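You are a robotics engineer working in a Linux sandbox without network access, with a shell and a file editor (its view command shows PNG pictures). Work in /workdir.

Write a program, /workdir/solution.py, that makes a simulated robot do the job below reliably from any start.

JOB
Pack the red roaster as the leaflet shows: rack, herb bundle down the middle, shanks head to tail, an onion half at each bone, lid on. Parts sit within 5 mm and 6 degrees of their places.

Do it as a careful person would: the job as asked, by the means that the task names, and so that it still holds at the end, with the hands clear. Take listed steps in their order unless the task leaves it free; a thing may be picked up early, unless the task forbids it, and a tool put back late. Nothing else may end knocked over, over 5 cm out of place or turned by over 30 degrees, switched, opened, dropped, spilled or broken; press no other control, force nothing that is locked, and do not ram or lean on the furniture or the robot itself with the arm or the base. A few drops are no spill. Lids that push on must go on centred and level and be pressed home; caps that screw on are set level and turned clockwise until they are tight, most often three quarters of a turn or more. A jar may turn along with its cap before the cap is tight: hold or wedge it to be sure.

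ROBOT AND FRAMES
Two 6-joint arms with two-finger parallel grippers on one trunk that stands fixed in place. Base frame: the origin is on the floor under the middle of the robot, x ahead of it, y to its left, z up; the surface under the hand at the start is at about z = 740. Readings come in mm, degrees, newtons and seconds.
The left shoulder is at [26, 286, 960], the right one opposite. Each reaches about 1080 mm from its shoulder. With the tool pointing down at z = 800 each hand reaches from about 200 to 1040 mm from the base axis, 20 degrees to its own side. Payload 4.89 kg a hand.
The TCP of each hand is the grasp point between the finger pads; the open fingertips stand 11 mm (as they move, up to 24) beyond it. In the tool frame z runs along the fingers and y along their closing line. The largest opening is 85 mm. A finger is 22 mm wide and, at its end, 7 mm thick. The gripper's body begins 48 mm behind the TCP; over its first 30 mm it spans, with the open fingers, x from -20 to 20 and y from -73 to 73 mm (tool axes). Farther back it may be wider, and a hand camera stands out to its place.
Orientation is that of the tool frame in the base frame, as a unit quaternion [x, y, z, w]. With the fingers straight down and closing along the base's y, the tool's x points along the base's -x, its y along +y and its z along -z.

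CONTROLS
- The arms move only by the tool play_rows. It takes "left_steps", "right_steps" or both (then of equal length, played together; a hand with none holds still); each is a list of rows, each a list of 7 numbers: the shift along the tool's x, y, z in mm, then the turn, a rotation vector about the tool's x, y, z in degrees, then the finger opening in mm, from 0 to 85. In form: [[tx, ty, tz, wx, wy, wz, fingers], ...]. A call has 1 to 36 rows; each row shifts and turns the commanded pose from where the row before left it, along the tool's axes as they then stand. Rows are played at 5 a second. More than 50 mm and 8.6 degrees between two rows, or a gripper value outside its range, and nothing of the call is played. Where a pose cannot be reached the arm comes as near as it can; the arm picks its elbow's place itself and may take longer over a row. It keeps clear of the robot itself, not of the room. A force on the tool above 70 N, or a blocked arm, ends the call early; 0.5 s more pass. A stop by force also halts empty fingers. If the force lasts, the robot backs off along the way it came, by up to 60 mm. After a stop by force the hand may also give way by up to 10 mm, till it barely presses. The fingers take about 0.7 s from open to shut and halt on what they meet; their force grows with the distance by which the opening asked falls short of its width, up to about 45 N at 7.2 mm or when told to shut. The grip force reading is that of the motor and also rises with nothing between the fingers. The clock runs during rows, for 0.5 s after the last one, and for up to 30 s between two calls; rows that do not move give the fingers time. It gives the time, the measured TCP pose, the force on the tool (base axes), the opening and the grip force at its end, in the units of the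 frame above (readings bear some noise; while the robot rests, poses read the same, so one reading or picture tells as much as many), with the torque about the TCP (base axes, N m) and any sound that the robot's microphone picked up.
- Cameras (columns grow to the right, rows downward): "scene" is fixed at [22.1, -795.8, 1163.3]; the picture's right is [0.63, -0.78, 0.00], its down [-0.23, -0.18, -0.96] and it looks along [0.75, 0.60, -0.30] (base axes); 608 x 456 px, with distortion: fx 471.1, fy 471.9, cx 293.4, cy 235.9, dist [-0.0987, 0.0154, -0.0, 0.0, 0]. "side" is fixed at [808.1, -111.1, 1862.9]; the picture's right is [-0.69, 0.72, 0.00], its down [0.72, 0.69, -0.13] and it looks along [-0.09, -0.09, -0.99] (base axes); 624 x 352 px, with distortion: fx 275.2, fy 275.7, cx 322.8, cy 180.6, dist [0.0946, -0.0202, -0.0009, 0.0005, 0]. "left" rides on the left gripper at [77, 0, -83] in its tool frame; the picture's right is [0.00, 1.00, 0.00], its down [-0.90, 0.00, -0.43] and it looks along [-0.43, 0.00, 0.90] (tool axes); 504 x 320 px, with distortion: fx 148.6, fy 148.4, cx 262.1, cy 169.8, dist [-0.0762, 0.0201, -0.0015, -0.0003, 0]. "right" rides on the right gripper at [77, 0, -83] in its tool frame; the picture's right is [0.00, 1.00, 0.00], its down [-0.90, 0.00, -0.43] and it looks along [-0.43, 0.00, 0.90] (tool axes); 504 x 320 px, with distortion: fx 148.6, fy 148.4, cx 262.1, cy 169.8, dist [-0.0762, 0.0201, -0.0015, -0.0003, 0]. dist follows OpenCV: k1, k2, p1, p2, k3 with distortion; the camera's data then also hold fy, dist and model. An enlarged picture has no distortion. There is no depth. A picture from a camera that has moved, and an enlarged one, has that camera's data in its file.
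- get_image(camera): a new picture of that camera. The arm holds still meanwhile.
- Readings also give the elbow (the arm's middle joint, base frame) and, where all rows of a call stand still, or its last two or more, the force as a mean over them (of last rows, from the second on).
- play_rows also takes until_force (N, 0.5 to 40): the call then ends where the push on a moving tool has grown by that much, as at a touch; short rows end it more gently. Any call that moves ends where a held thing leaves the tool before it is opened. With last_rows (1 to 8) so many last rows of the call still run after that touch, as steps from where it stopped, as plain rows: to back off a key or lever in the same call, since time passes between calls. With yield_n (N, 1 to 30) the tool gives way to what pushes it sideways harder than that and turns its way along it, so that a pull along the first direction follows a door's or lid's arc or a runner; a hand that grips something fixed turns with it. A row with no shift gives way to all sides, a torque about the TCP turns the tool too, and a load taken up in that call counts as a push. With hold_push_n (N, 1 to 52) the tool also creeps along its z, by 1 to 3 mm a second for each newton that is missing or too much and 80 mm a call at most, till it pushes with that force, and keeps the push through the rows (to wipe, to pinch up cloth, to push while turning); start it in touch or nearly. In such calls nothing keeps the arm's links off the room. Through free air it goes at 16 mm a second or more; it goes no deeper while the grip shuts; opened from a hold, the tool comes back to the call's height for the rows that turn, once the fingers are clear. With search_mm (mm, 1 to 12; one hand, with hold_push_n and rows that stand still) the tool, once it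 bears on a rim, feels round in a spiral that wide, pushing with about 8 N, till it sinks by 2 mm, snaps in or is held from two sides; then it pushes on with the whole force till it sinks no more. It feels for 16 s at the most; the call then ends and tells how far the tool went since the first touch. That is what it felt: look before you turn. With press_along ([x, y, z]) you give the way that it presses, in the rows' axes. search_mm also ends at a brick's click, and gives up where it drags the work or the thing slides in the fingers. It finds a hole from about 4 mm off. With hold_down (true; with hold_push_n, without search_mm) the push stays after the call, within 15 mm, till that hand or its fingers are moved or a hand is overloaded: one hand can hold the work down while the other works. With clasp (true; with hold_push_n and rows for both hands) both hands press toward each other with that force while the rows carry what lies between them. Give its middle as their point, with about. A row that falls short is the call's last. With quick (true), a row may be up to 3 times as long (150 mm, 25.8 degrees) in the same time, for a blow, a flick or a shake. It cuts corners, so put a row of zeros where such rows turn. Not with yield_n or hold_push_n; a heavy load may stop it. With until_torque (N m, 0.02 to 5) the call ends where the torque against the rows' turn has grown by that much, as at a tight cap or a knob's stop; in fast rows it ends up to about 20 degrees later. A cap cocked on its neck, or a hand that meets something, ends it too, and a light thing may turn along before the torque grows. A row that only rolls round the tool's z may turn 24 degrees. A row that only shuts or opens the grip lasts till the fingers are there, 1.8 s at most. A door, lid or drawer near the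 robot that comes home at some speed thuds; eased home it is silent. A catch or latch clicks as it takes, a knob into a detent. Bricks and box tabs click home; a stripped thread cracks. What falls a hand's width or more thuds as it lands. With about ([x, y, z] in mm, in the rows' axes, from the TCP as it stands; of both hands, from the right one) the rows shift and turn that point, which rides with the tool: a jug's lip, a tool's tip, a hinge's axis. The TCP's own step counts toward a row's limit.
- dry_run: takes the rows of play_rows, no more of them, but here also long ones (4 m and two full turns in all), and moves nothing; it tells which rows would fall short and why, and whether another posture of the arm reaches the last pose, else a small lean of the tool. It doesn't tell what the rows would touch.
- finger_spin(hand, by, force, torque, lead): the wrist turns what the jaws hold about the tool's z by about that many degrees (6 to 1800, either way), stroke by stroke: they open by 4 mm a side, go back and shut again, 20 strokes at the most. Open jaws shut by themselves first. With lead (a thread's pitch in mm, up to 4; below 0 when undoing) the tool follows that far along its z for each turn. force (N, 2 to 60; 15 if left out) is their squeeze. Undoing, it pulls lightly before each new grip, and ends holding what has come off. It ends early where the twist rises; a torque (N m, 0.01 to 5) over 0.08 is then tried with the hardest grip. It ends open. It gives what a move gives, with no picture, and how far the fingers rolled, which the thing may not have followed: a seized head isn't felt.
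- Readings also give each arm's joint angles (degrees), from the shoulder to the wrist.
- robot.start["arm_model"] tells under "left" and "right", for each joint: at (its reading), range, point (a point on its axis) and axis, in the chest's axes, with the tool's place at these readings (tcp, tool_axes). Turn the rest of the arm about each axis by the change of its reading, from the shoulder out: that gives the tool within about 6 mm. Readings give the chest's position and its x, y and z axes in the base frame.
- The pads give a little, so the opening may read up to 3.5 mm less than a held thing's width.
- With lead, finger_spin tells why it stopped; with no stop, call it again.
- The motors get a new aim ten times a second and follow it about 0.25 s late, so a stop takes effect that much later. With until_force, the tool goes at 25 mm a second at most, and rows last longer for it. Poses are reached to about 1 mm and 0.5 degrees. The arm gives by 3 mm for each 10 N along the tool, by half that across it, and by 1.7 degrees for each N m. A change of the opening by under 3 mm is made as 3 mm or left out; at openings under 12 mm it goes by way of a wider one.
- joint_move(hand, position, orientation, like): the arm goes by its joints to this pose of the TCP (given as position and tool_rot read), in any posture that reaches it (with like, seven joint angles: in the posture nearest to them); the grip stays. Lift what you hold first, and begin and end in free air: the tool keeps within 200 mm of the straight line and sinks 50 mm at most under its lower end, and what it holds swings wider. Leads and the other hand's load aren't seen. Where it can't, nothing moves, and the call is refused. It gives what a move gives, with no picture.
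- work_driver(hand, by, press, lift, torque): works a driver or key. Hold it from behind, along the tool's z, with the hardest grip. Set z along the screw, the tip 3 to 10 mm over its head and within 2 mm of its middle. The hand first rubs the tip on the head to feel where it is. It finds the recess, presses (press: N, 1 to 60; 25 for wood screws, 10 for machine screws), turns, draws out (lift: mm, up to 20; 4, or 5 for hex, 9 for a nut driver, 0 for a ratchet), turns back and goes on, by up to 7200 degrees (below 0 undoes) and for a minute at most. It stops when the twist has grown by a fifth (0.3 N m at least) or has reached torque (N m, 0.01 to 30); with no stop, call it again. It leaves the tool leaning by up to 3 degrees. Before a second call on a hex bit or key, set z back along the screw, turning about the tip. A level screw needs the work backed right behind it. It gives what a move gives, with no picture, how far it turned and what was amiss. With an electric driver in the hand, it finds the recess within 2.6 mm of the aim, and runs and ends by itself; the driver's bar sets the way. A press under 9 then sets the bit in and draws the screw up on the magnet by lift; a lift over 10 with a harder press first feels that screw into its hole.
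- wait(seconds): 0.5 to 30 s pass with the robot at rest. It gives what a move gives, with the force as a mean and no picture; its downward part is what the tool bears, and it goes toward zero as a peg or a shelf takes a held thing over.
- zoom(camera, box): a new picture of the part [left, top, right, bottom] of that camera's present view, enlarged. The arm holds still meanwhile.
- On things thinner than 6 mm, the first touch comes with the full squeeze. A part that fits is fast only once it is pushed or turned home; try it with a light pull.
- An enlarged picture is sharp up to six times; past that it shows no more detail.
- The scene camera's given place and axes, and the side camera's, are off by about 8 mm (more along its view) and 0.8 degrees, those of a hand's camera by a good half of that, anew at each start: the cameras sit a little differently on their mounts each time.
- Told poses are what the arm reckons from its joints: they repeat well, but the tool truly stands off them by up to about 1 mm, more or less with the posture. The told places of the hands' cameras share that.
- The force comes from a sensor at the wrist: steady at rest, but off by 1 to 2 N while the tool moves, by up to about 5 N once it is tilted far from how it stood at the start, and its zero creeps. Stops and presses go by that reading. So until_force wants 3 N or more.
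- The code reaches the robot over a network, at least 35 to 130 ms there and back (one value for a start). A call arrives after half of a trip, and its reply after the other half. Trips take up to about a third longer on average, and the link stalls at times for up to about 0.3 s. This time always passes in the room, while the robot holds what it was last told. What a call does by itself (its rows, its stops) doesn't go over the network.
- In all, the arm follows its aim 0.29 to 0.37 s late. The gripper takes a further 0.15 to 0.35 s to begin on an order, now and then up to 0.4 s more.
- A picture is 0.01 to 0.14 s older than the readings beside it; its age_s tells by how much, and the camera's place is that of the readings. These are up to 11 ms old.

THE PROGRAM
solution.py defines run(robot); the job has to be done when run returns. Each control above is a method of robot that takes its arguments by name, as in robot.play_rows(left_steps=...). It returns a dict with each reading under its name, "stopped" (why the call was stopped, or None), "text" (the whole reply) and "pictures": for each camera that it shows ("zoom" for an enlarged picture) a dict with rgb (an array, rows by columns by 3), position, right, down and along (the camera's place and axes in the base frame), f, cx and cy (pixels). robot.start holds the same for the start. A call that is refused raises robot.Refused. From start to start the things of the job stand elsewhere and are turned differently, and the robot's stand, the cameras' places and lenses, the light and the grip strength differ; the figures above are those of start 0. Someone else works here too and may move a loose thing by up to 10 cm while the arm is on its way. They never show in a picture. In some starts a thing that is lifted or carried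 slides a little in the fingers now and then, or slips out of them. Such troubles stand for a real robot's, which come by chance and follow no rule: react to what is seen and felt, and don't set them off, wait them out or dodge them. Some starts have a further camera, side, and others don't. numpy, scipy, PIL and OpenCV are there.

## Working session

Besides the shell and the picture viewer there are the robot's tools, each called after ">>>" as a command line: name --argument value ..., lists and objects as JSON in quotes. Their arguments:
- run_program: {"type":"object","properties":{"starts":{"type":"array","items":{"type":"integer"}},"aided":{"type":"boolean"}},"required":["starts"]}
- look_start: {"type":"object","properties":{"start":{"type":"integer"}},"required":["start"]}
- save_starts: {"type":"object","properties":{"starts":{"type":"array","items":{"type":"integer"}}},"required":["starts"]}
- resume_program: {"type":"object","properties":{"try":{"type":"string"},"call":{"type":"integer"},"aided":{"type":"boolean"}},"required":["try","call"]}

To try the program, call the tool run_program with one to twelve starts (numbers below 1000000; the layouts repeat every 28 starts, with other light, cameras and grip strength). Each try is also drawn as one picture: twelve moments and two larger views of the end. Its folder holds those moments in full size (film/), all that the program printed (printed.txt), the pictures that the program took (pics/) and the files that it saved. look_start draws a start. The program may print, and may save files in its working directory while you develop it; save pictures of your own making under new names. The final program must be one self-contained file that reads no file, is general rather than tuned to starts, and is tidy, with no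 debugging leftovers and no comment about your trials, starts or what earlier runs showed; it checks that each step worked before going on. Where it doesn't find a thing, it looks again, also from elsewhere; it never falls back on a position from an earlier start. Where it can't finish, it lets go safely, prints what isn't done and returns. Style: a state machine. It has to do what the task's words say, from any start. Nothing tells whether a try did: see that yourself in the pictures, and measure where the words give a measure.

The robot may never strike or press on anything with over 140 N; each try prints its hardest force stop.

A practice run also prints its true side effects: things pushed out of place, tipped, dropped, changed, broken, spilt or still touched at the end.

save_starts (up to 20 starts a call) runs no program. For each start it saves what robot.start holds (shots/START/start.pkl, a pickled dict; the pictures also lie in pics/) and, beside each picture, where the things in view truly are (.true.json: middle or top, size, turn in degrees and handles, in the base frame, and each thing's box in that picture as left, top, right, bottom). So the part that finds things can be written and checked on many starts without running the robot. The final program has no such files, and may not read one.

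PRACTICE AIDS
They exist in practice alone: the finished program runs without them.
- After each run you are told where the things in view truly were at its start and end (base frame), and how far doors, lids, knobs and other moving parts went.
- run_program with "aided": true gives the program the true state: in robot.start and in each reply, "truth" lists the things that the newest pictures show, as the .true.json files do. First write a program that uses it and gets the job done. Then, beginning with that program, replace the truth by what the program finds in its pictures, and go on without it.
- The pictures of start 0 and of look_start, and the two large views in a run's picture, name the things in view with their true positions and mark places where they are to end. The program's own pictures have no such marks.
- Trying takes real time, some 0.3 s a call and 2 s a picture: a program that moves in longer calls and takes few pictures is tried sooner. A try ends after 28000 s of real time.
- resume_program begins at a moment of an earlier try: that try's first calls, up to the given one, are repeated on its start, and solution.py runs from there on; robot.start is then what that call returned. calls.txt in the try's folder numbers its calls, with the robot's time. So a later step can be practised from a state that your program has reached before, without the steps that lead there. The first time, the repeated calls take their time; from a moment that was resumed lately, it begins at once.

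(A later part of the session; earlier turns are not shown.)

```bash
cd /workdir; ls; ls runs | tail -20; wc -l src/*.py dev/*.py; python3 dev/sum.py runs/016_start30 runs/016_start61 runs/016_start64
```

```text
__pycache__
build.sh
dev
pics
runs
shots
solution.py
src
src_v0
start0
tab.py
011_start0
012_start0
013_start30
014_start56
014_start61
014_start62
014_start63
014_start64
014_start71
014_start72
014_start75
014_start77
014_start81
015_start0
016_start30
016_start61
016_start64
016_start76
016_start77
016_start81
   365 src/a_base.py
   212 src/b_vision.py
   429 src/c_shapes.py
   118 src/d_plan.py
   461 src/e_job.py
    18 dev/cal.py
    29 dev/cam.py
    33 dev/carve.py
    60 dev/clear.py
    21 dev/clear2.py
    18 dev/clear3.py
    41 dev/fitrim.py
    75 dev/fitshank.py
     8 dev/g.py
    69 dev/holes.py
    62 dev/leaf.py
    83 dev/lib0.py
   102 dev/log.py
    13 dev/mont.py
    20 dev/off.py
    32 dev/rect.py
    26 dev/sum.py
    16 dev/t1.py
    32 dev/t10.py
    26 dev/t11.py
    14 dev/t12.py
    30 dev/t13.py
     5 dev/t14.py
    40 dev/t15.py
    23 dev/t16.py
    11 dev/t17.py
    12 dev/t2.py
     5 dev/t3.py
     9 dev/t4.py
    33 dev/t5.py
    12 dev/t6.py
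    22 dev/t7.py
     7 dev/t8.py
    43 dev/t9.py
    13 dev/tab2.py
    17 dev/x1.py
    27 dev/x2.py
    61 dev/x3.py
    29 dev/x4.py
    33 dev/x5.py
    59 dev/x6.py
    21 dev/x7.py
    33 dev/x8.py
    40 dev/x9.py
  2968 total
== runs/016_start30
 =0
c41 p19 rack m[ -0.1,-0.0,0.0 y-0.5 t0] room 12.0/12.0 R g1.00 c1.00 h1.1 =1
c64 p25 herb m[LOST ~ -248.3,-75.7,42.0 y22.0 t0]
    The herb bundle is not where it was.
    scan(]) scan(]) scan('herb bundle ERR(0.2,-1.2,0.8 y0.0 t0)']) =1
c84 p35 herb m[ 1.5,1.6,-0.0 y-0.1 t0] room 12.0/12.0 L g0.97 c0.92 h0.1
c109 p39 herb m[ -0.4,0.1,0.0 y0.1 t0] room 12.0/12.0 R g0.95 c0.87 h-0.2 =2
c139 p46 shank m[ -0.5,-0.6,0.0 y0.5 t0] room 12.0/2.2 R g0.96
    Setback: stopped in row 7 (right hand): the held thing left the tool; the commanded pose is now the measured one
    scan('shank ERR(-1.4,-0.0,-1.1 y-0.0 t53)']) =2
c160 p53 shank m[~ -1.1,0.8,0.7 y-0.1 t53] room 12.0/12.0 R g0.98 c0.95 h1.1
c184 p57 shank m[ -0.1,1.0,0.0 y0.5 t0] room 12.0/2.2 R g0.93 c0.31 h35.1
    Setback: the shank met something over its place
    h35.2 =2
c214 p64 shank m[LOST  58.6,30.2,35.3 y16.4 t0]
    The shank is not where it was.
    scan('shank ERR(-0.7,0.2,0.9 y0.4 t0)']) =2
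c226 p70 shank m[ -0.5,0.4,0.0 y0.1 t0] room 12.0/2.2 R g0.96 c0.74 h-0.2 =3
c251 p77 shank m[~ 0.5,1.0,0.2 y-0.1 t81] room 12.0/12.0 R g0.81 c0.94 h0.9
c275 p81 shank m[~ 0.1,-0.6,1.5 y-0.4 t35] room 12.0/12.0 R g0.92 c0.99 h2.6
c298 p85 shank m[ -1.0,-1.1,0.0 y-0.2 t0] room 12.0/2.2 R g0.99 c0.90 h-0.2 =4
c324 p92 onion m[ 0.1,0.4,0.0 y0.0 t0] room 12.0/1.7 R g0.79 c0.74 h-0.0 =5
c349 p99 onion m[ -0.3,0.1,0.0 y0.0 t0] room 12.0/2.2 R g1.00 c0.76 h1.9 =6
c376 p106 lid m[ 0.0,-0.3,0.0 y-0.0 t0] room 12.0/12.0 R g1.00 h0.2 =7
    The roaster is packed.
   
END t=777 real 1365 setbacks 2 transfers 15 pics 112
== runs/016_start61
 =0
c45 p21 rack m[ -0.0,-1.2,0.0 y-0.7 t0] room 12.0/12.0 R g1.00
    Setback: stopped in row 7 (right hand): the held thing left the tool; the commanded pose is now the measured one
    scan('rack ERR(-0.3,-0.9,-0.1 y-0.2 t0)']) =0
c64 p28 rack m[ -0.2,-0.6,0.0 y-0.2 t0] room 12.0/12.0 R g1.00 c1.00 h-0.1 =1
c87 p34 herb m[ -1.0,0.4,-0.0 y0.2 t0] room 12.0/12.0 L g0.93
    Setback: the fingers met something on their way to the herb bundle
    =1
c104 p39 herb m[ -1.0,0.1,-0.0 y0.4 t0] room 12.0/12.0 L g0.91
    Setback: the fingers met something on their way to the herb bundle
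    =1
c121 p44 herb m[ -1.0,0.2,-0.0 y0.3 t0] room 12.0/12.0 L g0.94
    Setback: the fingers met something on their way to the herb bundle
    =1
c138 p49 herb m[ -1.3,0.7,-0.0 y0.3 t0] room 12.0/12.0 L g0.93
    Setback: the fingers met something on their way to the herb bundle
    =1
c155 p54 herb m[ -1.1,0.6,-0.0 y0.2 t0] room 12.0/12.0 L g0.88 c0.93 h-2.4
c178 p58 herb m[ -0.1,-1.3,-0.0 y-0.9 t0] room 12.0/12.0 R g0.96 c0.89 h-0.3 =2
c208 p65 shank m[ -0.8,-0.5,0.0 y-0.2 t0] room 12.0/2.4 R g0.98
    Setback: stopped in row 5 (right hand): the held thing left the tool; the commanded pose is now the measured one
    scan('shank ERR(-1.2,-2.9,3.0 y-0.3 t25)']) =2
c232 p72 shank m[~ -0.1,-2.2,2.0 y-0.4 t25] room 12.0/12.0 R g0.92 c0.98 h4.6
c257 p76 shank m[ 0.1,-2.0,0.0 y-0.1 t0] room 12.0/2.4 R g0.96
    Setback: stopped in row 6 (right hand): the held thing left the tool; the commanded pose is now the measured one
    scan('shank ERR(-1.0,-2.5,0.4 y0.9 t0)']) =2
c280 p83 shank m[ -0.6,-1.7,0.0 y0.4 t0] room 12.0/2.4 R g0.96
    Setback: stopped in row 6 (right hand): the held thing left the tool; the commanded pose is now the measured one
    scan('shank ERR(-0.8,-2.4,-0.2 y-0.7 t94)']) =2
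c303 p90 shank m[~ -0.2,-1.8,0.7 y-0.4 t94] room 6.0/12.0 R g0.90 c0.96 h0.8
c326 p94 shank m[~ 0.6,-1.8,0.8 y0.0 t81] room 12.0/12.0 R g0.86
    Setback: stopped in row 5 (right hand): the held thing left the tool; the commanded pose is now the measured one
    scan('shank ERR(0.2,-1.4,-0.5 y-0.3 t53)']) =2
c353 p101 shank m[~ 0.6,-0.8,0.6 y0.0 t53] room 12.0/12.0 R g0.91 c0.99 h2.9
c378 p105 shank m[ -0.1,-1.2,0.0 y0.3 t0] room 12.0/2.4 R g0.96
    Setback: stopped in row 6 (right hand): the held thing left the tool; the commanded pose is now the measured one
    scan('shank ERR(0.1,-2.1,-0.6 y0.5 t0)']) =2
c401 p112 shank m[ 0.2,-1.0,0.0 y0.2 t0] room 12.0/2.4 R g0.96
    Setback: stopped in row 7 (right hand): the held thing left the tool; the commanded pose is now the measured one
    scan('shank ERR(-0.4,-0.6,-1.1 y-0.1 t103)']) =2
c426 p119 shank m[~ 0.3,-0.4,-0.1 y-0.3 t103] room 12.0/12.0 R g0.93 c0.97 h0.7
c450 p123 shank m[~ -0.3,0.1,0.1 y-0.9 t53] room 12.0/12.0 R g0.98 c0.94 h0.3
c473 p127 shank m[ -0.1,0.1,0.0 y-0.0 t0] room 12.0/1.9 R g0.95
    Setback: stopped in row 7 (right hand): the held thing left the tool; the commanded pose is now the measured one
    scan('shank ERR(1.5,-1.9,-1.4 y0.5 t106)']) =2
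c497 p134 shank m[~ 1.1,-2.0,-0.3 y0.5 t106] room 12.0/12.0 R g0.83 c0.83 h0.2
c521 p138 shank m[~ 0.9,-1.0,1.1 y0.3 t53] room 12.0/12.0 R g0.93
        SOUND ['heard: thud']
   
    Setback: stopped in row 9 (right hand): the held thing left the tool; the commanded pose is now the measured one
    scan('shank ERR(0.3,-2.5,1.1 y0.7 t0)']) =2
c546 p145 shank m[ 0.4,-2.1,0.0 y0.6 t0] room 12.0/2.4 R g0.93 c0.82 h-0.1 =3
c574 p152 shank m[ -0.7,0.9,0.0 y-0.0 t0] room 12.0/12.0 L g0.89 c0.98 h0.1
c601 p156 shank m[ 0.2,-0.6,0.0 y-0.1 t0] room 12.0/1.9 R g0.86 c0.74 h-0.2 =4
c630 p163 onion m[~ -1.3,0.4,-0.4 y0.0 t17] room 12.0/12.0 L g0.71 c0.86 h-0.3
c653 p167 onion m[ -0.4,-0.3,0.0 y0.0 t0] room 12.0/1.7 R g0.81 c0.80 h0.1 =5
c680 p174 onion m[ -1.3,-0.2,0.0 y0.0 t0] room 12.0/12.0 L g0.88 c0.83 h0.0
c703 p178 onion m[ -0.3,-1.3,0.0 y0.0 t0] room 12.0/1.7 R g1.00 c0.75 h-0.1 =6
c730 p185 lid m[ -0.3,-1.4,-0.0 y-0.0 t0] room 12.0/12.0 R g0.97 h0.1 =7
    The roaster is packed.
   
END t=1483 real 2268 setbacks 13 transfers 30 pics 191
== runs/016_start64
 =0
c37 p17 rack m[ -0.5,-0.5,0.0 y-0.2 t0] room 12.0/12.0 R g1.00 c1.00 h-0.6 =1
c60 p23 herb m[ -1.1,-0.8,0.0 y0.1 t0] room 12.0/12.0 L g0.92
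    Setback: stopped in row 6 (left hand): the held thing left the tool; the commanded pose is now the measured one
    h8.0 =1
c87 p28 herb m[ -1.7,-1.2,0.0 y-0.1 t60] room 12.0/12.0 L g0.93
    Setback: stopped in row 3 (left hand): the held thing left the tool; the commanded pose is now the measured one
    scan(]) scan(]) scan('herb bundle ERR(1.5,-1.8,-5.9 y-0.4 t60)']) =1
c120 p39 herb m[ -2.1,-2.2,0.0 y-2.3 t60] room 12.0/12.0 L g0.43 c0.51 h0.5
c147 p43 herb m[ -0.0,1.7,-0.0 y0.0 t60] room 12.0/12.0 R g0.48
    Setback: the fingers have not closed on the herb bundle as they should
    =1
c167 p48 herb m[ -0.4,3.3,0.0 y-0.2 t60] room 12.0/12.0 R g0.47
    Setback: the fingers have not closed on the herb bundle as they should
    =1
c186 p53 herb m[LOST  -0.4,0.3,0.0 y-0.2 t60]
    The herb bundle is not where it was.
    scan(]) scan(]) scan(]) scan(]) scan(]) scan(]) scan(]) scan(]) scan(]) scan(]) scan(]) scan(]) scan(]) scan(]) =1
    Cannot go on: no herb bundle is to be seen
   
    Not in place: herb bundle, left shank, right shank, far onion half, near onion half, lid
   
END t=465 real 764 setbacks 4 transfers 8 pics 85
```

```bash
cd /workdir; cat src/a_base.py src/d_plan.py
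```

```text
"""Pack the red roaster as its leaflet shows: rack, herb bundle, shanks, onion halves, lid.

Both hand cameras are calibrated on the holes of the rack. Every part is found by fitting its
shape to pictures from these cameras, taken with a grasp that keeps the gripper off its
neighbours, watched in the hand, set down and measured again. Food that the right arm cannot
take straight to its place is first put on a free spot of the table and stood upright there.

Lengths are in mm, angles in degrees, and a pose is a 4 x 4 matrix.
"""
import copy
import functools
import itertools
from collections import namedtuple

import cv2
import numpy as np
from scipy.ndimage import gaussian_filter1d, map_coordinates
from scipy.optimize import least_squares
from scipy.spatial import cKDTree
from scipy.spatial.transform import Rotation


# ---------------------------------------------------------------------------------------------
# Poses

def shift(x, y, z):
    pose = np.eye(4)
    pose[:3, 3] = x, y, z
    return pose


def twist(vector):
    """The pose of a shift (first three numbers) and a rotation vector (last three)."""
    pose = shift(*vector[:3])
    pose[:3, :3] = cv2.Rodrigues(np.radians(np.asarray(vector[3:6], float)))[0]
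    return pose


def untwist(pose):
    return np.r_[pose[:3, 3], Rotation.from_matrix(pose[:3, :3]).as_rotvec(degrees=True)]


def turn_x(angle):
    return twist((0, 0, 0, angle, 0, 0))


def turn_y(angle):
    return twist((0, 0, 0, 0, angle, 0))


def turn_z(angle):
    return twist((0, 0, 0, 0, 0, angle))


def level(x, y, z, yaw=0.0):
    return shift(x, y, z) @ turn_z(yaw)


def placed(pose, position):
    """The orientation of pose, at another position."""
    pose = pose.copy()
    pose[:3, 3] = position
    return pose


def inverse(pose):
    return np.linalg.inv(pose)


def apply(pose, points):
    return np.asarray(points, float) @ pose[:3, :3].T + pose[:3, 3]


def wrap(angle, period=360.0):
    return (angle + period / 2) % period - period / 2


def yaw_of(pose):
    return np.degrees(np.arctan2(pose[1, 0], pose[0, 0]))


def roll_of(pose):
    return np.degrees(np.arctan2(pose[2, 1], pose[2, 2]))


def pitch_of(pose):
    return -np.degrees(np.arcsin(np.clip(pose[2, 0], -1, 1)))


def tilt_of(pose):
    return np.degrees(np.arccos(np.clip(pose[2, 2], -1, 1)))


def unit(vectors):
    return vectors / np.maximum(np.linalg.norm(vectors, axis=-1, keepdims=True), 1e-9)


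def gap(a, b):
    """How far apart two poses are in the plane of the table."""
    return float(np.linalg.norm(a[:2, 3] - b[:2, 3]))


def oval(half_x, half_y, power, count):
    """Points round a superellipse."""
    angle = np.linspace(0, 2 * np.pi, count, endpoint=False)
    x, y = half_x * np.cos(angle), half_y * np.sin(angle)
    size = (np.abs(x / half_x) ** power + np.abs(y / half_y) ** power) ** (1 / power)
    return np.c_[x / size, y / size, np.zeros(count)]


# ---------------------------------------------------------------------------------------------
# The gripper, in the tool frame

DOWN = turn_y(180)


def fingertip(opening):
    """How far the fingertips stand beyond the TCP."""
    return np.sqrt(57.5 ** 2 - (opening / 2 - 5.5) ** 2) - 33.0


def finger_blocks(opening):
    """The links of one finger as convex blocks: half their width in x, and corners in y, z."""
    inner, tip, closed = opening / 2, fingertip(opening), 85.0 - opening
    knuckle = (inner + 31, tip - 47)
    crank = (68 - 0.0013 * closed ** 2, -87.5 + 0.3 * closed)
    return [
        (11.0, [(inner, tip), (inner + 7.5, tip), (inner + 7.5, tip - 37.5), (inner, tip - 37.5)]),
        (7.5, [(inner + 7, tip - 6.5), (inner + 13.5, tip - 6.5), (inner + 13.5, tip - 38),
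               (inner + 7, tip - 38)]),
        (14.0, [(inner + 4, tip - 39), knuckle, crank, (19, -83), (7, -80), (inner, tip - 46)]),
        (19.5, [(0.7 * inner + 9, tip - 60), (19, -83), (7, -80), (0.7 * inner - 3, tip - 60)]),
        (15.0, [(0, -48), (17, -48), (42, -84), (0, -84)]),
    ]


# ---------------------------------------------------------------------------------------------
# Pictures

class View:
    """One enlarged picture from a hand camera."""

    def __init__(self, picture, arm):
        self.rgb = np.asarray(picture["rgb"])
        self.focal, self.centre = picture["f"], np.array([picture["cx"], picture["cy"]])
        self.told = camera_pose(picture)
        self.tool = self.told @ inverse(arm.camera)
        self.opening = arm.opening
        self.size = np.array(self.rgb.shape[1::-1])
        self.colour = cv2.GaussianBlur(self.rgb.astype(np.float32), (0, 0), 0.7)
        self.remount(arm.mount)

    def remount(self, mount):
        """Use this correction of the camera's told pose; mark what the fingers leave in sight."""
        self.pose = self.told @ mount
        self.eye = self.pose[:3, 3]
        self.free = np.ones(self.rgb.shape[:2], np.uint8)
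        for half, corners in finger_blocks(self.opening):
            block = np.array([(x + dx, y + dy, z + dz) for y, z in corners for x in (-half, half)
                              for dx, dy, dz in 1.5 * np.r_[np.eye(3), -np.eye(3)]])
            for side in (1, -1):
                fill_hull(self.free, self.project(apply(self.tool, block * [1, side, 1])), 0)

    def project(self, points, pose=None):
        pose = self.pose if pose is None else pose
        local = (points - pose[:3, 3]) @ pose[:3, :3]
        return self.focal * local[..., :2] / np.maximum(local[..., 2:], 5.0) + self.centre

    def rays(self, pixels):
        flat = (np.asarray(pixels, float) - self.centre) / self.focal
        return flat @ self.pose[:3, :2].T + self.pose[:3, 2]

    def on_plane(self, pixels, z):
        rays = self.rays(pixels)
        return self.eye + rays * (z - self.eye[2]) / np.minimum(rays[..., 2:], -1e-3)

    def mm_per_pixel(self, points):
        return (points - self.eye) @ self.pose[:3, 2] / self.focal

    def sees(self, pixels):
        return sample(self.free, pixels, order=0) > 0

    def cast(self):
        """The hues of the palest parts of the picture, which should be grey."""
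        pale = self.colour.min(2)
        return np.array(hues(np.median(self.colour[pale >= np.percentile(pale, 70)], 0)))


def camera_pose(picture):
    pose = shift(*picture["position"])
    axes = np.array([picture["right"], picture["down"], picture["along"]], float).T
    pose[:3, :3] = Rotation.from_matrix(axes).as_matrix()
    return pose


def sample(image, pixels, order=1):
    """The values of an image at these pixels, zero outside it."""
    if image.ndim == 3:
        return np.stack([sample(image[..., k], pixels) for k in range(image.shape[2])], -1)
    return map_coordinates(image, [pixels[..., 1], pixels[..., 0]], order=order)


def fill_hull(image, pixels, value):
    corners = np.round(np.clip(pixels, -2e4, 2e4) * 8).astype(np.int32)
    cv2.fillConvexPoly(image, cv2.convexHull(corners), value, shift=3)


# ---------------------------------------------------------------------------------------------
# The arms

TABLE = 740.0
TRAVEL = TABLE + 170.0      # height of the TCP at which a hand and its load pass over everything


class Retry(Exception):
    """The step did not go as planned: look afresh and do it again."""


class GiveUp(Exception):
    """The job cannot be finished."""


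class Arm:
    """Moves one arm and takes its pictures."""

    def __init__(self, robot, name):
        self.robot, self.name = robot, name
        self.side = 1 if name == "left" else -1
        self.reading = robot.start
        self.shoulder = np.add(robot.start["chest position"],
                               robot.start["arm_model"][name]["point"][0])
        picture = robot.start["pictures"][name]
        self.camera = inverse(self.pose) @ camera_pose(picture)
        self.lens = picture["f"], np.array([picture["cx"], picture["cy"]])
        self.frame = np.array(np.shape(picture["rgb"])[1::-1])
        self.mount = np.eye(4)
        self.asked = 85.0

    @property
    def pose(self):
        pose = shift(*self.reading[self.name + "_position"])
        pose[:3, :3] = Rotation.from_quat(self.reading[self.name + "_tool_rot"]).as_matrix()
        return pose

    @property
    def opening(self):
        return self.reading[self.name + "_width"]

    @property
    def squeeze(self):
        return self.reading[self.name + "_finger_force"]

    def bearing(self, point):
        """The direction from the shoulder to a point."""
        return np.degrees(np.arctan2(*(point - self.shoulder)[1::-1]))

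    def reach(self, pose):
        """What is left of the arm's reach (mm) and the last joint's angle, at a tool pose."""
        axis = pose[:3, 2]
        wrist = pose[:3, 3] - 242.0 * axis - self.shoulder
        heading = np.arctan2(wrist[1], wrist[0]) + self.side * np.arcsin(
            134.0 / max(np.hypot(wrist[0], wrist[1]), 135.0))
        ahead = np.array([np.cos(heading), np.sin(heading), 0.0])
        link = unit(np.array([-axis[2] * ahead[0], -axis[2] * ahead[1], axis @ ahead]))
        elbow_span = wrist - 100.0 * link
        spin = np.arctan2(pose[:3, 1] @ link, -pose[:3, 0] @ link)
        return 816.0 - np.hypot(elbow_span @ ahead, elbow_span[2]), -np.degrees(spin)

    def reaches(self, pose, margin=6.0):
        spare, spin = self.reach(pose)
        return spare > margin and abs(spin) < 168.0

    def path(self, start, goal, step, turn):
        """Poses along a straight way on which the last joint keeps within its range."""
        def split(pose):
            lean = np.cross([0, 0, -1.0], pose[:3, 2])
            lean = unit(lean) * np.degrees(np.arccos(np.clip(-pose[2, 2], -1, 1)))
            yaw = yaw_of(twist(np.r_[0, 0, 0, -lean]) @ pose @ DOWN)
            usual = self.bearing(pose[:3, 3]) + self.reach(pose)[1]
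            return np.r_[pose[:3, 3], lean, usual + wrap(yaw - usual)]

        first, last = split(start), split(goal)
        change = last - first
        angle = np.hypot(np.linalg.norm(change[3:6]), change[6]) + 0.2 * np.linalg.norm(change[3:6])
        count = int(max(1, np.ceil(np.linalg.norm(change[:3]) / step), np.ceil(angle / turn)))
        return [twist(q[:6]) @ turn_z(q[6]) @ DOWN for q in np.linspace(first, last, count + 1)[1:]]

    def play(self, poses, **options):
        """Play rows through these poses. Returns why the arm stopped early, or None."""
        poses = [self.pose] + list(poses)
        rows = [[*map(float, untwist(inverse(a) @ b)), float(self.asked)]
                for a, b in zip(poses, poses[1:])]
        for first in range(0, len(rows), 36):
            steps = {self.name + "_steps": rows[first:first + 36]}
            self.reading = self.robot.play_rows(**steps, **options)
            if self.reading["stopped"]:
                return self.reading["stopped"]
        return None

    def move(self, *goals, step=45.0, turn=7.5, **options):
        poses = [self.pose]
        for goal in goals:
            poses += self.path(poses[-1], goal, step, turn)
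        return self.play(poses[1:], **options)

    def go(self, *goals, **options):
        """A move that nothing should stop."""
        reason = self.move(*goals, **options)
        if reason:
            raise Retry(reason)

    def park(self):
        self.go(level(430, self.side * 480, 1060) @ DOWN)

    def fingers(self, opening):
        self.asked = float(np.clip(opening, 0.0, 85.0))
        rows = [[0.0] * 6 + [self.asked]] * 3
        self.reading = self.robot.play_rows(**{self.name + "_steps": rows})

    def within_reach(self, pose):
        """The pose, drawn toward the shoulder as far as the arm needs."""
        for _ in range(40):
            spare = self.reach(pose)[0]
            if spare > 6.0:
                break
            pose = shift(*unit(self.shoulder - pose[:3, 3])[:2] * (8.0 - spare), 0) @ pose
        return pose

    def picture(self, points):
        """An enlarged picture that holds these points."""
        local = apply(inverse(self.pose @ self.camera @ self.mount), points)
        pixels = self.lens[0] * local[:, :2] / np.maximum(local[:, 2:], 5.0) + self.lens[1]
        low, high = np.clip([pixels.min(0), pixels.max(0)], 0, self.frame)
        half = self.frame / 2 * np.clip(((high - low) / self.frame).max(), 1 / 6, 1.0)
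        middle = np.clip((low + high) / 2, half, self.frame - half)
        box = [int(round(edge)) for edge in (*(middle - half), *(middle + half))]
        return View(self.robot.zoom(camera=self.name, box=box)["pictures"]["zoom"], self)

    def viewpoint(self, point, distance, slant=8.0, aside=0.0, swing=0.0):
        """A tool pose from which the camera sees a point clear of the fingers.

        The camera stands back from the point by the angle slant, and more where the reach needs
        it. aside moves it sideways by an angle, and swing turns the whole round the point.
        """
        point = np.asarray(point, float)
        bearing = self.bearing(point) + self.side * 9.0
        for extra in range(0, 400, 4):
            back = min(slant + extra, 52.0)
            ease = max(0.0, 1 - max(0, extra - 20) / 60)
            frame = level(*point, bearing + swing * ease)
            away = distance + max(0, slant + extra - 52.0) * 4
            eye = apply(frame @ turn_y(-back) @ turn_x(-aside), [0, 0, away])
            pose = frame @ turn_y(min(0.0, 13.0 - back)) @ DOWN
            pose = placed(pose, eye - pose[:3, :3] @ self.camera[:3, 3])
            pose[2, 3] = max(pose[2, 3], TRAVEL - 25.0)
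            if self.reaches(pose, 12.0):
                break
        return self.within_reach(pose)


def ball(point, radius, rise=None):
    """Points round a place, to frame a picture with."""
    rise = radius if rise is None else rise
    ring = oval(radius, radius, 2, 12) + np.asarray(point, float)
    return np.r_[ring, [np.add(point, [0, 0, rise]), np.add(point, [0, 0, -rise])]]


# ---------------------------------------------------------------------------------------------
# Planning how to take a part from where it lies to where it should lie

ROOMY = 12.0                # more clearance than this gains nothing
APPROACH = 60.0             # the hand comes and goes along its fingers, over this length
LIFT = 70.0                 # a part has to be within reach up to this far over where it rests

Stance = namedtuple("Stance", "cost pose floor")    # pose: of the part
Plan = namedtuple("Plan", "grip start goal pick_margin put_margin")


class Thing:
    """A part that has been seen."""

    def __init__(self, shape, pose):
        self.shape, self.pose = shape, pose
        self.home = pose            # where it last stood on the table
        self.is_level = False
        self.mishaps = self.corrections = 0


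def raised(pose, height):
    return shift(0, 0, height) @ pose


def backed(pose):
    return pose @ shift(0, 0, -APPROACH)


@functools.lru_cache(maxsize=None)
def gripper_points(opening):
    """Points all over the fingers, and on the connector, camera and wrist behind them."""
    points = [(x, side * y, z)
              for half, corners in finger_blocks(opening)
              for a, b in zip(corners, corners[1:] + corners[:1])
              for y, z in np.linspace(a, b, int(np.hypot(*np.subtract(a, b)) / 5) + 1, False)
              for x in np.linspace(-half, half, 5) for side in (1, -1)]
    points += itertools.product((-54, -42, -31), (-20, 0, 20), (-73, -92, -111))
    points += [(x, y, z) for x, z in ((85, -73), (97, -95), (64, -83)) for y in (-13, 0, 13)]
    return np.r_[points, oval(38, 38, 2, 16) + [0, 0, -93]]


def clearance(points, things):
    """The least distance from these points to these things, up to ROOMY."""
    points, room = points[points[:, 2] < TABLE + 105], ROOMY
    for thing in things:
        near = points[np.hypot(*(points - thing.pose[:3, 3]).T[:2]) < thing.shape.size + ROOMY]
        if len(near):
            room = min(room, thing.shape.distance(apply(inverse(thing.pose), near)).min())
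    return room


def hand_room(tool, opening, floor, others):
    """The clearance of the gripper at a pose and as it rises from there, and its lowest point."""
    points = apply(tool, gripper_points(round(opening)))
    lowest = points[:, 2].min()
    if lowest < floor + 1.5:
        return -np.inf, lowest
    tips = points[points[:, 2] < lowest + 10]
    return clearance(np.r_[points, tips + [0, 0, 12], tips + [0, 0, 24]], others), lowest


def stance(shape, pose, cost=0.0):
    """A part that is not level may lean on something, with the table under the rest of it."""
    floor = apply(pose, shape.points)[:, 2].min() if tilt_of(pose) < 1 else TABLE
    return Stance(cost, pose, max(floor, TABLE))


def best_stance(arm, jaws, stances, others, least_room, kerb, budget):
    """The cheapest of these stances for the jaws, with its full cost; None if all are over budget.

    Under the height kerb the fingers might meet an edge that is not known.
    """
    best = None
    for cost, pose, floor in stances:
        tool = pose @ jaws.tool
        cost += (tilt_of(tool @ DOWN) / 30) ** 2 + 0.004 * abs(arm.reach(tool)[1])
        if cost < budget and all(map(arm.reaches, (tool, raised(tool, LIFT), backed(tool)))):
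            room, lowest = hand_room(tool, jaws.width + 4, floor, others)
            if room >= least_room:
                cost += 12 / (room + 3) + 0.15 * max(0.0, max(floor + 4, kerb) - lowest)
                if cost < budget:
                    best, budget = Stance(cost, pose, floor), cost
    return best


def finger_margin(jaws, held, others):
    """How far to open each finger from the part: as near to it as to anything else."""
    def least_gap(margin):
        opening = jaws.width + 2 * margin
        return min(margin, hand_room(held.pose @ jaws.tool, opening, held.floor, others)[0])

    return max((2, 3, 4, 6, 8), key=least_gap)


def plan_transfer(arm, thing, goals, others, least_room):
    """The best grip by which an arm can take a thing to one of these stances, or None.

    After mishaps with the thing the choice is varied, so that the same grip is not tried again.
    """
    shape, chance = thing.shape, np.random.default_rng(thing.mishaps)
    starts = [stance(shape, thing.pose @ turn) for turn in shape.turns()]
    grips = [grip._replace(cost=grip.cost + chance.uniform(0, 0.5 * thing.mishaps))
             for grip in shape.grips(thing.pose)]
    best, budget = None, np.inf
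    for grip in sorted(grips, key=lambda grip: grip.cost):
        put = best_stance(arm, grip.hold, goals, others, least_room, TABLE, budget - grip.cost)
        pick = put and best_stance(arm, grip.entry, starts, others, least_room, TABLE + BOARD + 2,
                                   budget - grip.cost - put.cost)
        if pick:
            best, budget = (grip, pick, put), grip.cost + put.cost + pick.cost
    if best is None:
        return None
    grip, pick, put = best
    return Plan(grip, pick.pose, put.pose,
                finger_margin(grip.entry, pick, others), finger_margin(grip.hold, put, others))
```

```bash
cd /workdir; cat src/e_job.py
```

```text
# ---------------------------------------------------------------------------------------------
# The job

Slot = namedtuple("Slot", "name shape pose")        # pose: in the roaster's frame

SLOTS = (
    Slot("rack", RACK, shift(0, 0, DECK)),
    Slot("herb bundle", HERB, shift(0, 0, DECK + HERB.rest)),
    Slot("left shank", SHANK, level(-28, 41, DECK + SHANK.rest, 0)),
    Slot("right shank", SHANK, level(28, -41, DECK + SHANK.rest, 180)),
    Slot("far onion half", ONION, shift(70, 38, DECK + ONION.rest)),
    Slot("near onion half", ONION, shift(-70, -38, DECK + ONION.rest)),
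    Slot("lid", LID, shift(0, 0, LID_SEAT)),
)
COUNTS = {ROASTER: 1, LID: 1, RACK: 1, SHANK: 2, ONION: 2, HERB: 1}

FIRST_LOOKS = ((800, -50), (800, 200), (800, -350), (680, -50), (900, 50))
SQUEEZE = 12.0              # N on food: enough to hold it level, far from harming it
MOST_SETBACKS, MOST_TRANSFERS = 25, 45


class Job:
    """A state machine. Each state is a method that returns the next one, or None at the end."""

    def __init__(self, robot):
        self.robot = robot
        self.left, self.right = Arm(robot, "left"), Arm(robot, "right")
        self.arm = self.left
        self.things = []
        self.hints = {}             # for each shape, where to begin looking for a missing one
        self.filled = {}            # for each filled slot's name, the thing in it
        self.spots = []             # places where food may be put down: (position, cost)
        self.row = None             # where the rack stood at first
        self.calibrated = []
        self.thing, self.slots, self.arms, self.plan = None, [], [], None
        self.in_hand = None         # pose of the held thing in the tool frame
        self.setbacks = self.transfers = 0

    def run(self):
        state = self.find_rack
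        while state:
            try:
                state = state()
            except (Retry, self.robot.Refused) as trouble:
                print(f"Setback: {trouble}")
                self.setbacks += 1
                if self.setbacks > MOST_SETBACKS + 3:
                    break
                state = self.recover if self.setbacks <= MOST_SETBACKS else self.finish
            except GiveUp as reason:
                print(f"Cannot go on: {reason}")
                state = self.finish
        missing = [slot.name for slot in SLOTS if slot.name not in self.filled]
        print("Not in place: " + ", ".join(missing) if missing else "The roaster is packed.")

    # -- What is known ---------------------------------------------------------------------

    def known(self, shape):
        return [thing for thing in self.things if thing.shape is shape]

    def lacks(self, shape):
        return len(self.known(shape)) < COUNTS[shape]

    def others(self, thing):
        return [other for other in self.things if other is not thing]

    def forget(self, thing):
        self.things = self.others(thing)
        self.hints[thing.shape] = thing.pose[:2, 3]
        self.filled = {name: other for name, other in self.filled.items() if other is not thing}

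    @property
    def roaster(self):
        return self.known(ROASTER)[0]

    def in_roaster(self, pose):
        return not self.lacks(ROASTER) and oval_distance(
            apply(inverse(self.roaster.pose), [pose[:3, 3]]), 121, 86)[0] < 0

    def contents(self):
        return [thing for thing in self.things
                if thing.shape is not ROASTER and self.in_roaster(thing.pose)]

    def move_roaster(self, pose):
        """Take a new measure of the roaster; what lies in it goes along."""
        pose = min((pose @ turn for turn in ROASTER.turns()),
                   key=lambda turned: abs(wrap(yaw_of(turned) - yaw_of(self.roaster.pose))))
        change = pose @ inverse(self.roaster.pose)
        for thing in self.contents() + [self.roaster]:
            thing.pose = change @ thing.pose

    def fills(self, thing, slot):
        """Whether a thing lies well in a slot. At first it has to lie better than is asked."""
        error = inverse(self.roaster.pose @ slot.pose) @ thing.pose
        turned = 0.0 if thing.shape is ONION else abs(wrap(yaw_of(error), thing.shape.period))
        settled = thing.corrections >= 2 or self.filled.get(slot.name) is thing
        most_off, most_turned = (4.0, 5.0) if settled else (3.0, 3.5)
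        return (thing.shape is slot.shape and thing.is_level
                and np.linalg.norm(error[:3, 3]) < most_off and turned < most_turned)

    # -- Looking ---------------------------------------------------------------------------

    def use(self, arm):
        if arm is not self.arm:
            self.arm.park()
            self.arm = arm

    def nearer_arm(self, point):
        """The right arm, which serves the roaster, unless the point is too far for it."""
        spare = [arm.reach(placed(DOWN, point))[0] for arm in (self.right, self.left)]
        return self.right if spare[0] > min(-30.0, spare[1]) else self.left

    def look(self, arm, point, radius, distance, slant=8.0, aside=0.0, swing=0.0):
        self.use(arm)
        arm.go(arm.viewpoint(point, distance, slant, aside, swing))
        return arm.picture(ball(point, radius, 30))

    def look_twice(self, arm, point, radius, distance, aside):
        first = aside if arm.pose[1, 3] > point[1] else -aside
        return [self.look(arm, point, radius, distance, aside=angle) for angle in (first, -first)]

    def without_others(self, views, thing):
        for other in self.others(thing):
            views = [other.shape.hide(view, other.pose) for view in views]
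        return views

    def refit(self, thing, views):
        """Measure a thing in two pictures. False if they do not show it near its last place."""
        shape, views = thing.shape, self.without_others(views, thing)
        fits = [shape.measure(views, thing.pose)] + locate(shape, views, thing.pose[:3, 3], 30)
        pose, share = max(fits, key=lambda fit: fit[1])
        if share < shape.least_share or gap(pose, thing.pose) > 45:
            return False
        supports = (DECK,) if self.in_roaster(pose) and not shape.firm else shape.supports
        flat = shape.flattened(views, pose, share, supports)
        thing.pose, thing.is_level = (pose, False) if flat is None else (flat, True)
        return True

    def find_rim(self, views):
        """The roaster's pose, near its last one, and the share of its rim that fits."""
        last = self.roaster.pose
        guesses = [last] + ROASTER.candidates(views[0], last[:3, 3], 120)[:2]
        return max((ROASTER.measure(views, guess) for guess in guesses), key=lambda fit: fit[1])

    def scan(self, point, half):
        """Look for whatever is missing, round a point of the table."""
        point = np.r_[point, TABLE + 25]
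        views = self.look_twice(self.nearer_arm(point), point, half + 10, 200 + 0.85 * half, 16)
        for shape in COUNTS:
            for pose, _ in locate(shape, views, point, half) if self.lacks(shape) else ():
                taken = any(gap(pose, thing.pose) < 60 if shape.firm else
                            thing.shape.distance(apply(inverse(thing.pose), [pose[:3, 3]]))[0] < 0
                            for thing in self.things if thing.shape is shape or not shape.firm)
                if self.lacks(shape) and not taken:
                    self.things.append(Thing(shape, pose))

    def search(self, shape):
        """Scan the likeliest place for a shape, then more and more of the table."""
        hint = self.hints[shape]
        places = [(self.row[0] + dx, y) for dx in (-130, 90) for y in range(-520, 521, 208)]
        places.sort(key=lambda place: np.linalg.norm(place - hint))
        for place, half in [(hint, 240), (hint, 130)] + [(place, 160) for place in places]:
            if not self.lacks(shape):
                break
            self.scan(np.minimum(place, [self.row[0] + 160, 560]), half)

    # -- Handling --------------------------------------------------------------------------

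    def squeeze_gently(self, widest, narrowest):
        """Close in small steps until the fingers press with about SQUEEZE."""
        arm = self.arm
        arm.fingers(widest + 1)
        while arm.squeeze < 2 and arm.asked > max(narrowest - 14, 12):
            arm.fingers(arm.asked - 3)
        for _ in range(3):
            if 2 <= arm.squeeze < SQUEEZE - 2:
                tighter = arm.asked - min(3.0, (SQUEEZE - arm.squeeze) / 4.0)
                arm.fingers(arm.asked + 3.2)
                arm.fingers(tighter)

    def holds(self):
        """Whether the thing is in the hand. A grip on food that has slackened is taken up."""
        arm = self.arm
        if arm.squeeze < 4 and arm.asked > 12:
            arm.fingers(arm.asked - 3)
        return arm.squeeze > 2.5 and arm.opening > 0.5 * self.plan.grip.hold.width

    def check_hold(self):
        if not self.holds():
            raise Retry(f"the {self.thing.shape.name} has left the hand")

    def hover(self, tool):
        return self.arm.within_reach(raised(tool, max(0.0, TRAVEL - tool[2, 3])))

    def rise(self):
        """Lift the hand clear of everything, straight up for a start."""
        start = self.arm.pose
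        if start[2, 3] < TRAVEL - 10:
            self.arm.move(raised(start, min(LIFT, TRAVEL - start[2, 3])), self.hover(start), step=20)

    def feel_down(self, tool):
        """Lower the load toward a tool pose until it rests. Gives how far over the pose that is."""
        arm, touch = self.arm, self.thing.shape.touch
        arm.go(self.hover(tool))
        if arm.move(raised(tool, LIFT), raised(tool, 6), step=3.0, until_force=touch):
            self.check_hold()
            arm.go(raised(arm.pose, 6))
        arm.move(raised(tool, 4), raised(tool, -12), step=0.8, until_force=touch)
        return arm.pose[2, 3] - tool[2, 3]

    def let_go(self, margin):
        arm = self.arm
        self.thing.pose, self.in_hand = arm.pose @ self.in_hand, None
        arm.fingers(arm.opening + 2 * margin + 1)
        arm.go(backed(arm.pose), step=10)
        self.rise()

    def spare_places(self):
        """Stances in which to put the thing down away from the roaster, for a better grip later."""
        thing, shape = self.thing, self.thing.shape
        if shape.firm:
            return [stance(shape, thing.home @ turn) for turn in shape.turns()]
        chance, stances = np.random.default_rng(self.transfers), []
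        for (spot, cost), yaw in itertools.product(self.spots, range(0, 360, 30)):
            pose = level(*spot, yaw) @ shape.righted(thing.pose)
            cost += chance.uniform(0, 0.5 * thing.mishaps) + 0.008 * min(
                (abs(wrap(yaw - yaw_of(self.roaster.pose @ slot.pose), shape.period))
                 for slot in self.slots), default=0)
            if clearance(apply(pose, shape.points[::7]), self.others(thing)) > 8:
                stances.append(stance(shape, pose, cost))
        return stances

    # -- States ----------------------------------------------------------------------------

    def find_rack(self):
        for x, y in FIRST_LOOKS:
            point = np.array([x, y, TABLE + PLATE])
            view = self.look(self.nearer_arm(point), point, 260, 480, 18)
            for pose in RACK.candidates(view, point, 220):
                self.things = [Thing(RACK, placed(pose, (*pose[:2, 3], point[2])))]
                return self.calibrate
        raise GiveUp("the rack is nowhere to be seen")

    def calibrate(self):
        """Find how each camera sits on its hand, from pictures of the rack."""
        rack, = self.things
        for arm in (self.right, self.left):
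            if arm in self.calibrated:
                continue
            swing, sightings = 70 - 12 * (self.setbacks % 4), []
            for distance, slant, turn in ((420, 15, 0), (300, 30, -swing), (260, 42, 0),
                                          (300, 30, swing), (200, 8, 0)):
                view = self.look(arm, rack.pose[:3, 3], 125, distance, slant, swing=turn)
                found = find_holes(view, placed(np.eye(4), rack.pose[:3, 3]), (150, 150))
                if found:
                    sightings.append((view, *found[1:]))
            mount, pose, miss = calibrate(sightings) if len(sightings) >= 4 else (None, None, np.inf)
            if miss > 0.8 + 0.2 * self.setbacks:
                raise Retry("the pictures of the rack do not agree")
            arm.mount, rack.pose = mount, pose
            self.calibrated.append(arm)
        x, y = self.row = rack.pose[:2, 3]
        self.hints = {shape: np.array([x, y - 300] if shape.firm else [x + 20, y + 190])
                      for shape in COUNTS}
        return self.take_stock

    def take_stock(self):
        """Find everything that is missing. Food that is not needed yet can wait."""
        for shape in reversed(COUNTS):
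            self.search(shape)
        if self.lacks(ROASTER):
            raise GiveUp("the roaster is nowhere to be seen")
        if not self.spots:
            near = max(self.roaster.pose[0, 3] - 70, self.row[0] - 105)
            self.spots = [((near + dx, self.row[1], TABLE), dx / 60) for dx in (0, 70, 140)]
        return self.inspect

    def inspect(self):
        """Measure the roaster and what lies in it or on it."""
        roaster = self.roaster
        covers = [thing for thing in self.contents() if thing.shape.firm and thing.pose[2, 3] > TABLE + 45]
        arm = self.right
        views = self.look_twice(arm, roaster.pose[:3, 3] + [0, 0, 70], 150, 260, 20 if covers else 12)
        if not covers:
            pose, share = self.find_rim(views)
            if share < ROASTER.least_share:
                self.forget(roaster)
                raise Retry("the roaster is not where it was")
            self.move_roaster(pose)
        food = [thing for thing in self.contents() if not thing.shape.firm]
        for thing in covers or food or self.contents():
            if not self.refit(thing, views):
                self.forget(thing)
                raise Retry(f"the {thing.shape.name} is not to be seen in the roaster")
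        self.filled = {slot.name: thing for slot in SLOTS for thing in self.contents()
                       if self.fills(thing, slot)}
        return self.choose

    def choose(self):
        """Take the leaflet's first step that is not done, and a thing to do it with."""
        empty = [slot for slot in SLOTS if slot.name not in self.filled]
        if not empty:
            return self.finish
        self.transfers += 1
        if self.transfers > MOST_TRANSFERS:
            raise GiveUp("too many attempts")
        shape = empty[0].shape
        self.slots = [slot for slot in empty if slot.shape is shape]
        loose = [thing for thing in self.known(shape) if thing not in self.filled.values()]
        if not loose:
            raise GiveUp(f"no {shape.name} is to be seen")
        strays = [thing for thing in self.contents()
                  if thing.shape is not shape and thing not in self.filled.values()]
        if strays:
            loose, self.slots = [max(strays, key=lambda thing: thing.pose[2, 3])], []
        return self.aim_at(min(loose, key=lambda thing: gap(thing.pose, self.roaster.pose)))

    def aim_at(self, thing):
        self.thing = thing
        first = self.right if thing.shape.firm else self.nearer_arm(thing.pose[:3, 3])
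        self.arms = [first, self.left if first is self.right else self.right]
        return self.measure

    def measure(self):
        """Look closely at the thing, with the camera of the arm that is to take it."""
        thing, shape = self.thing, self.thing.shape
        if self.in_roaster(thing.pose):
            thing.corrections += 1
            self.arms = [self.right]
            self.use(self.right)
            return self.make_plan
        views = self.look_twice(self.arms[0], thing.pose[:3, 3], shape.size + 25,
                                max(230, 190 + shape.size), 20 if shape.firm else 25)
        if not self.refit(thing, views):
            self.forget(thing)
            print(f"The {shape.name} is not where it was.")
            return self.take_stock
        if shape.firm and thing.is_level:
            thing.home = thing.pose
        return self.make_plan

    def make_plan(self):
        thing, arm, others = self.thing, self.arms[0], self.others(self.thing)
        least_room = max(-1.5, 1.0 - 0.5 * thing.mishaps)
        goals = [stance(thing.shape, self.roaster.pose @ slot.pose @ turn,
                        0.005 * gap(thing.pose, self.roaster.pose @ slot.pose))
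                 for slot in self.slots for turn in thing.shape.turns()]
        self.plan = None
        if arm is self.right and thing.is_level and goals:
            self.plan = plan_transfer(arm, thing, goals, others, least_room)
            thing.mishaps += self.plan is None
        self.plan = self.plan or plan_transfer(arm, thing, self.spare_places(), others, least_room)
        if self.plan:
            return self.grasp
        self.arms.pop(0)
        if self.arms:
            return self.measure
        thing.mishaps += 1
        near = [other for other in others if not other.shape.firm and gap(other.pose, thing.pose) < 110
                and other not in self.filled.values()]
        if not near or not self.slots:
            raise Retry(f"no way to take the {thing.shape.name}")
        self.slots = []
        return self.aim_at(min(near, key=lambda other: gap(other.pose, thing.pose)))

    def grasp(self):
        arm, thing, plan = self.arm, self.thing, self.plan
        shape, (entry, hold, _) = thing.shape, plan.grip
        tool = plan.start @ entry.tool
        arm.asked = entry.width + 2 * plan.pick_margin
        arm.go(self.hover(backed(tool)))
        arm.go(backed(tool), step=4.0, until_force=6.0)
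        views = self.without_others([arm.picture(ball(thing.pose[:3, 3], shape.size + 20, 30))], thing)
        pose, share = shape.fit(views, plan.start, (10, 10, 1, 0.5, 0.5, 10), (8, 5, 3, 2.5))
        if (share < 0.7 * shape.least_share or gap(pose, plan.start) > 5) and thing.mishaps % 3 < 2:
            raise Retry(f"the {shape.name} has moved")
        if arm.move(tool, step=2.5, until_force=5.0) and gap3(arm.pose, tool) > 3:
            raise Retry(f"the fingers met something on their way to the {shape.name}")
        if shape.firm:
            arm.fingers(0)
        else:
            self.squeeze_gently(entry.width, hold.width)
        if arm.squeeze < 4 or not max(hold.width - 8, hold.width / 2) < arm.opening < entry.width + 6:
            raise Retry(f"the fingers have not closed on the {shape.name} as they should")
        self.in_hand = shift(*(inverse(arm.pose) @ tool)[:3, 3] * [1, 0, 1]) @ inverse(hold.tool)
        return self.carry

    def carry(self):
        """Bring the thing over its goal, and see that both are still as they were."""
        arm, thing, shape = self.arm, self.thing, self.thing.shape
        if not shape.firm and thing.is_level and thing.pose[2, 3] > TABLE + shape.rest + 6 \
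                and not self.in_roaster(thing.pose):
            self.spots.append(((*thing.pose[:2, 3], TABLE + BOARD), 3.0))
        self.forget(thing)
        self.things.append(thing)
        arm.go(raised(arm.pose, LIFT), self.hover(arm.pose), step=20)
        self.check_hold()
        arm.go(self.hover(self.plan.goal @ inverse(self.in_hand)), step=30, turn=6)
        self.check_hold()
        thing.pose = arm.pose @ self.in_hand
        views = self.without_others([arm.picture(ball(thing.pose[:3, 3], shape.size + 10, 25))], thing)
        if shape is not LID:
            pose, share = shape.fit(views, thing.pose, (8, 1, 4, 1, 10, 2), (8, 5, 3, 2.5))
            slide = untwist(inverse(thing.pose) @ pose)
            if share > 0.7 * shape.least_share and (
                    shape is RACK or np.linalg.norm(slide[:3]) > 5 or np.linalg.norm(slide[3:]) > 7):
                self.in_hand = inverse(arm.pose) @ pose
        if not shape.firm and self.in_roaster(self.plan.goal):
            view = shape.hide(arm.picture(apply(self.roaster.pose, ROASTER.points)), thing.pose)
            pose, share = self.find_rim([view])
            if (share < 0.35 or gap(pose, self.roaster.pose) > 5) and thing.mishaps % 3 < 2:
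                raise Retry("the roaster has moved")
        return self.set_down

    def set_down(self):
        packing = self.in_roaster(self.plan.goal)
        height = self.feel_down(self.plan.goal @ inverse(self.in_hand))
        if packing and height > 8:
            raise Retry(f"the {self.thing.shape.name} met something over its place")
        self.let_go(self.plan.put_margin)
        return self.inspect if packing or self.in_roaster(self.plan.start) else self.choose

    def put_back(self):
        self.rise()
        self.feel_down(self.plan.start @ inverse(self.in_hand))
        self.let_go(self.plan.pick_margin)

    def recover(self):
        """Get the hand empty and clear, and doubt what was near it."""
        if len(self.calibrated) < 2:
            return self.find_rack
        self.empty_hand()
        if self.thing:
            self.thing.mishaps += 1
        return self.take_stock

    def empty_hand(self):
        arm = self.arm
        if self.in_hand is not None and self.holds():
            self.put_back()
        elif self.in_hand is not None:
            self.thing.pose, self.in_hand = arm.pose @ self.in_hand, None
            self.forget(self.thing)
        if arm.pose[2, 3] < TRAVEL - 40:
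            arm.fingers(max(arm.opening + 6, 20))
            arm.move(arm.pose @ shift(0, 0, -30), step=10)
        self.rise()

    def finish(self):
        self.empty_hand()
        self.arm.park()


def gap3(a, b):
    return np.linalg.norm(a[:3, 3] - b[:3, 3])


def run(robot):
    Job(robot).run()
```

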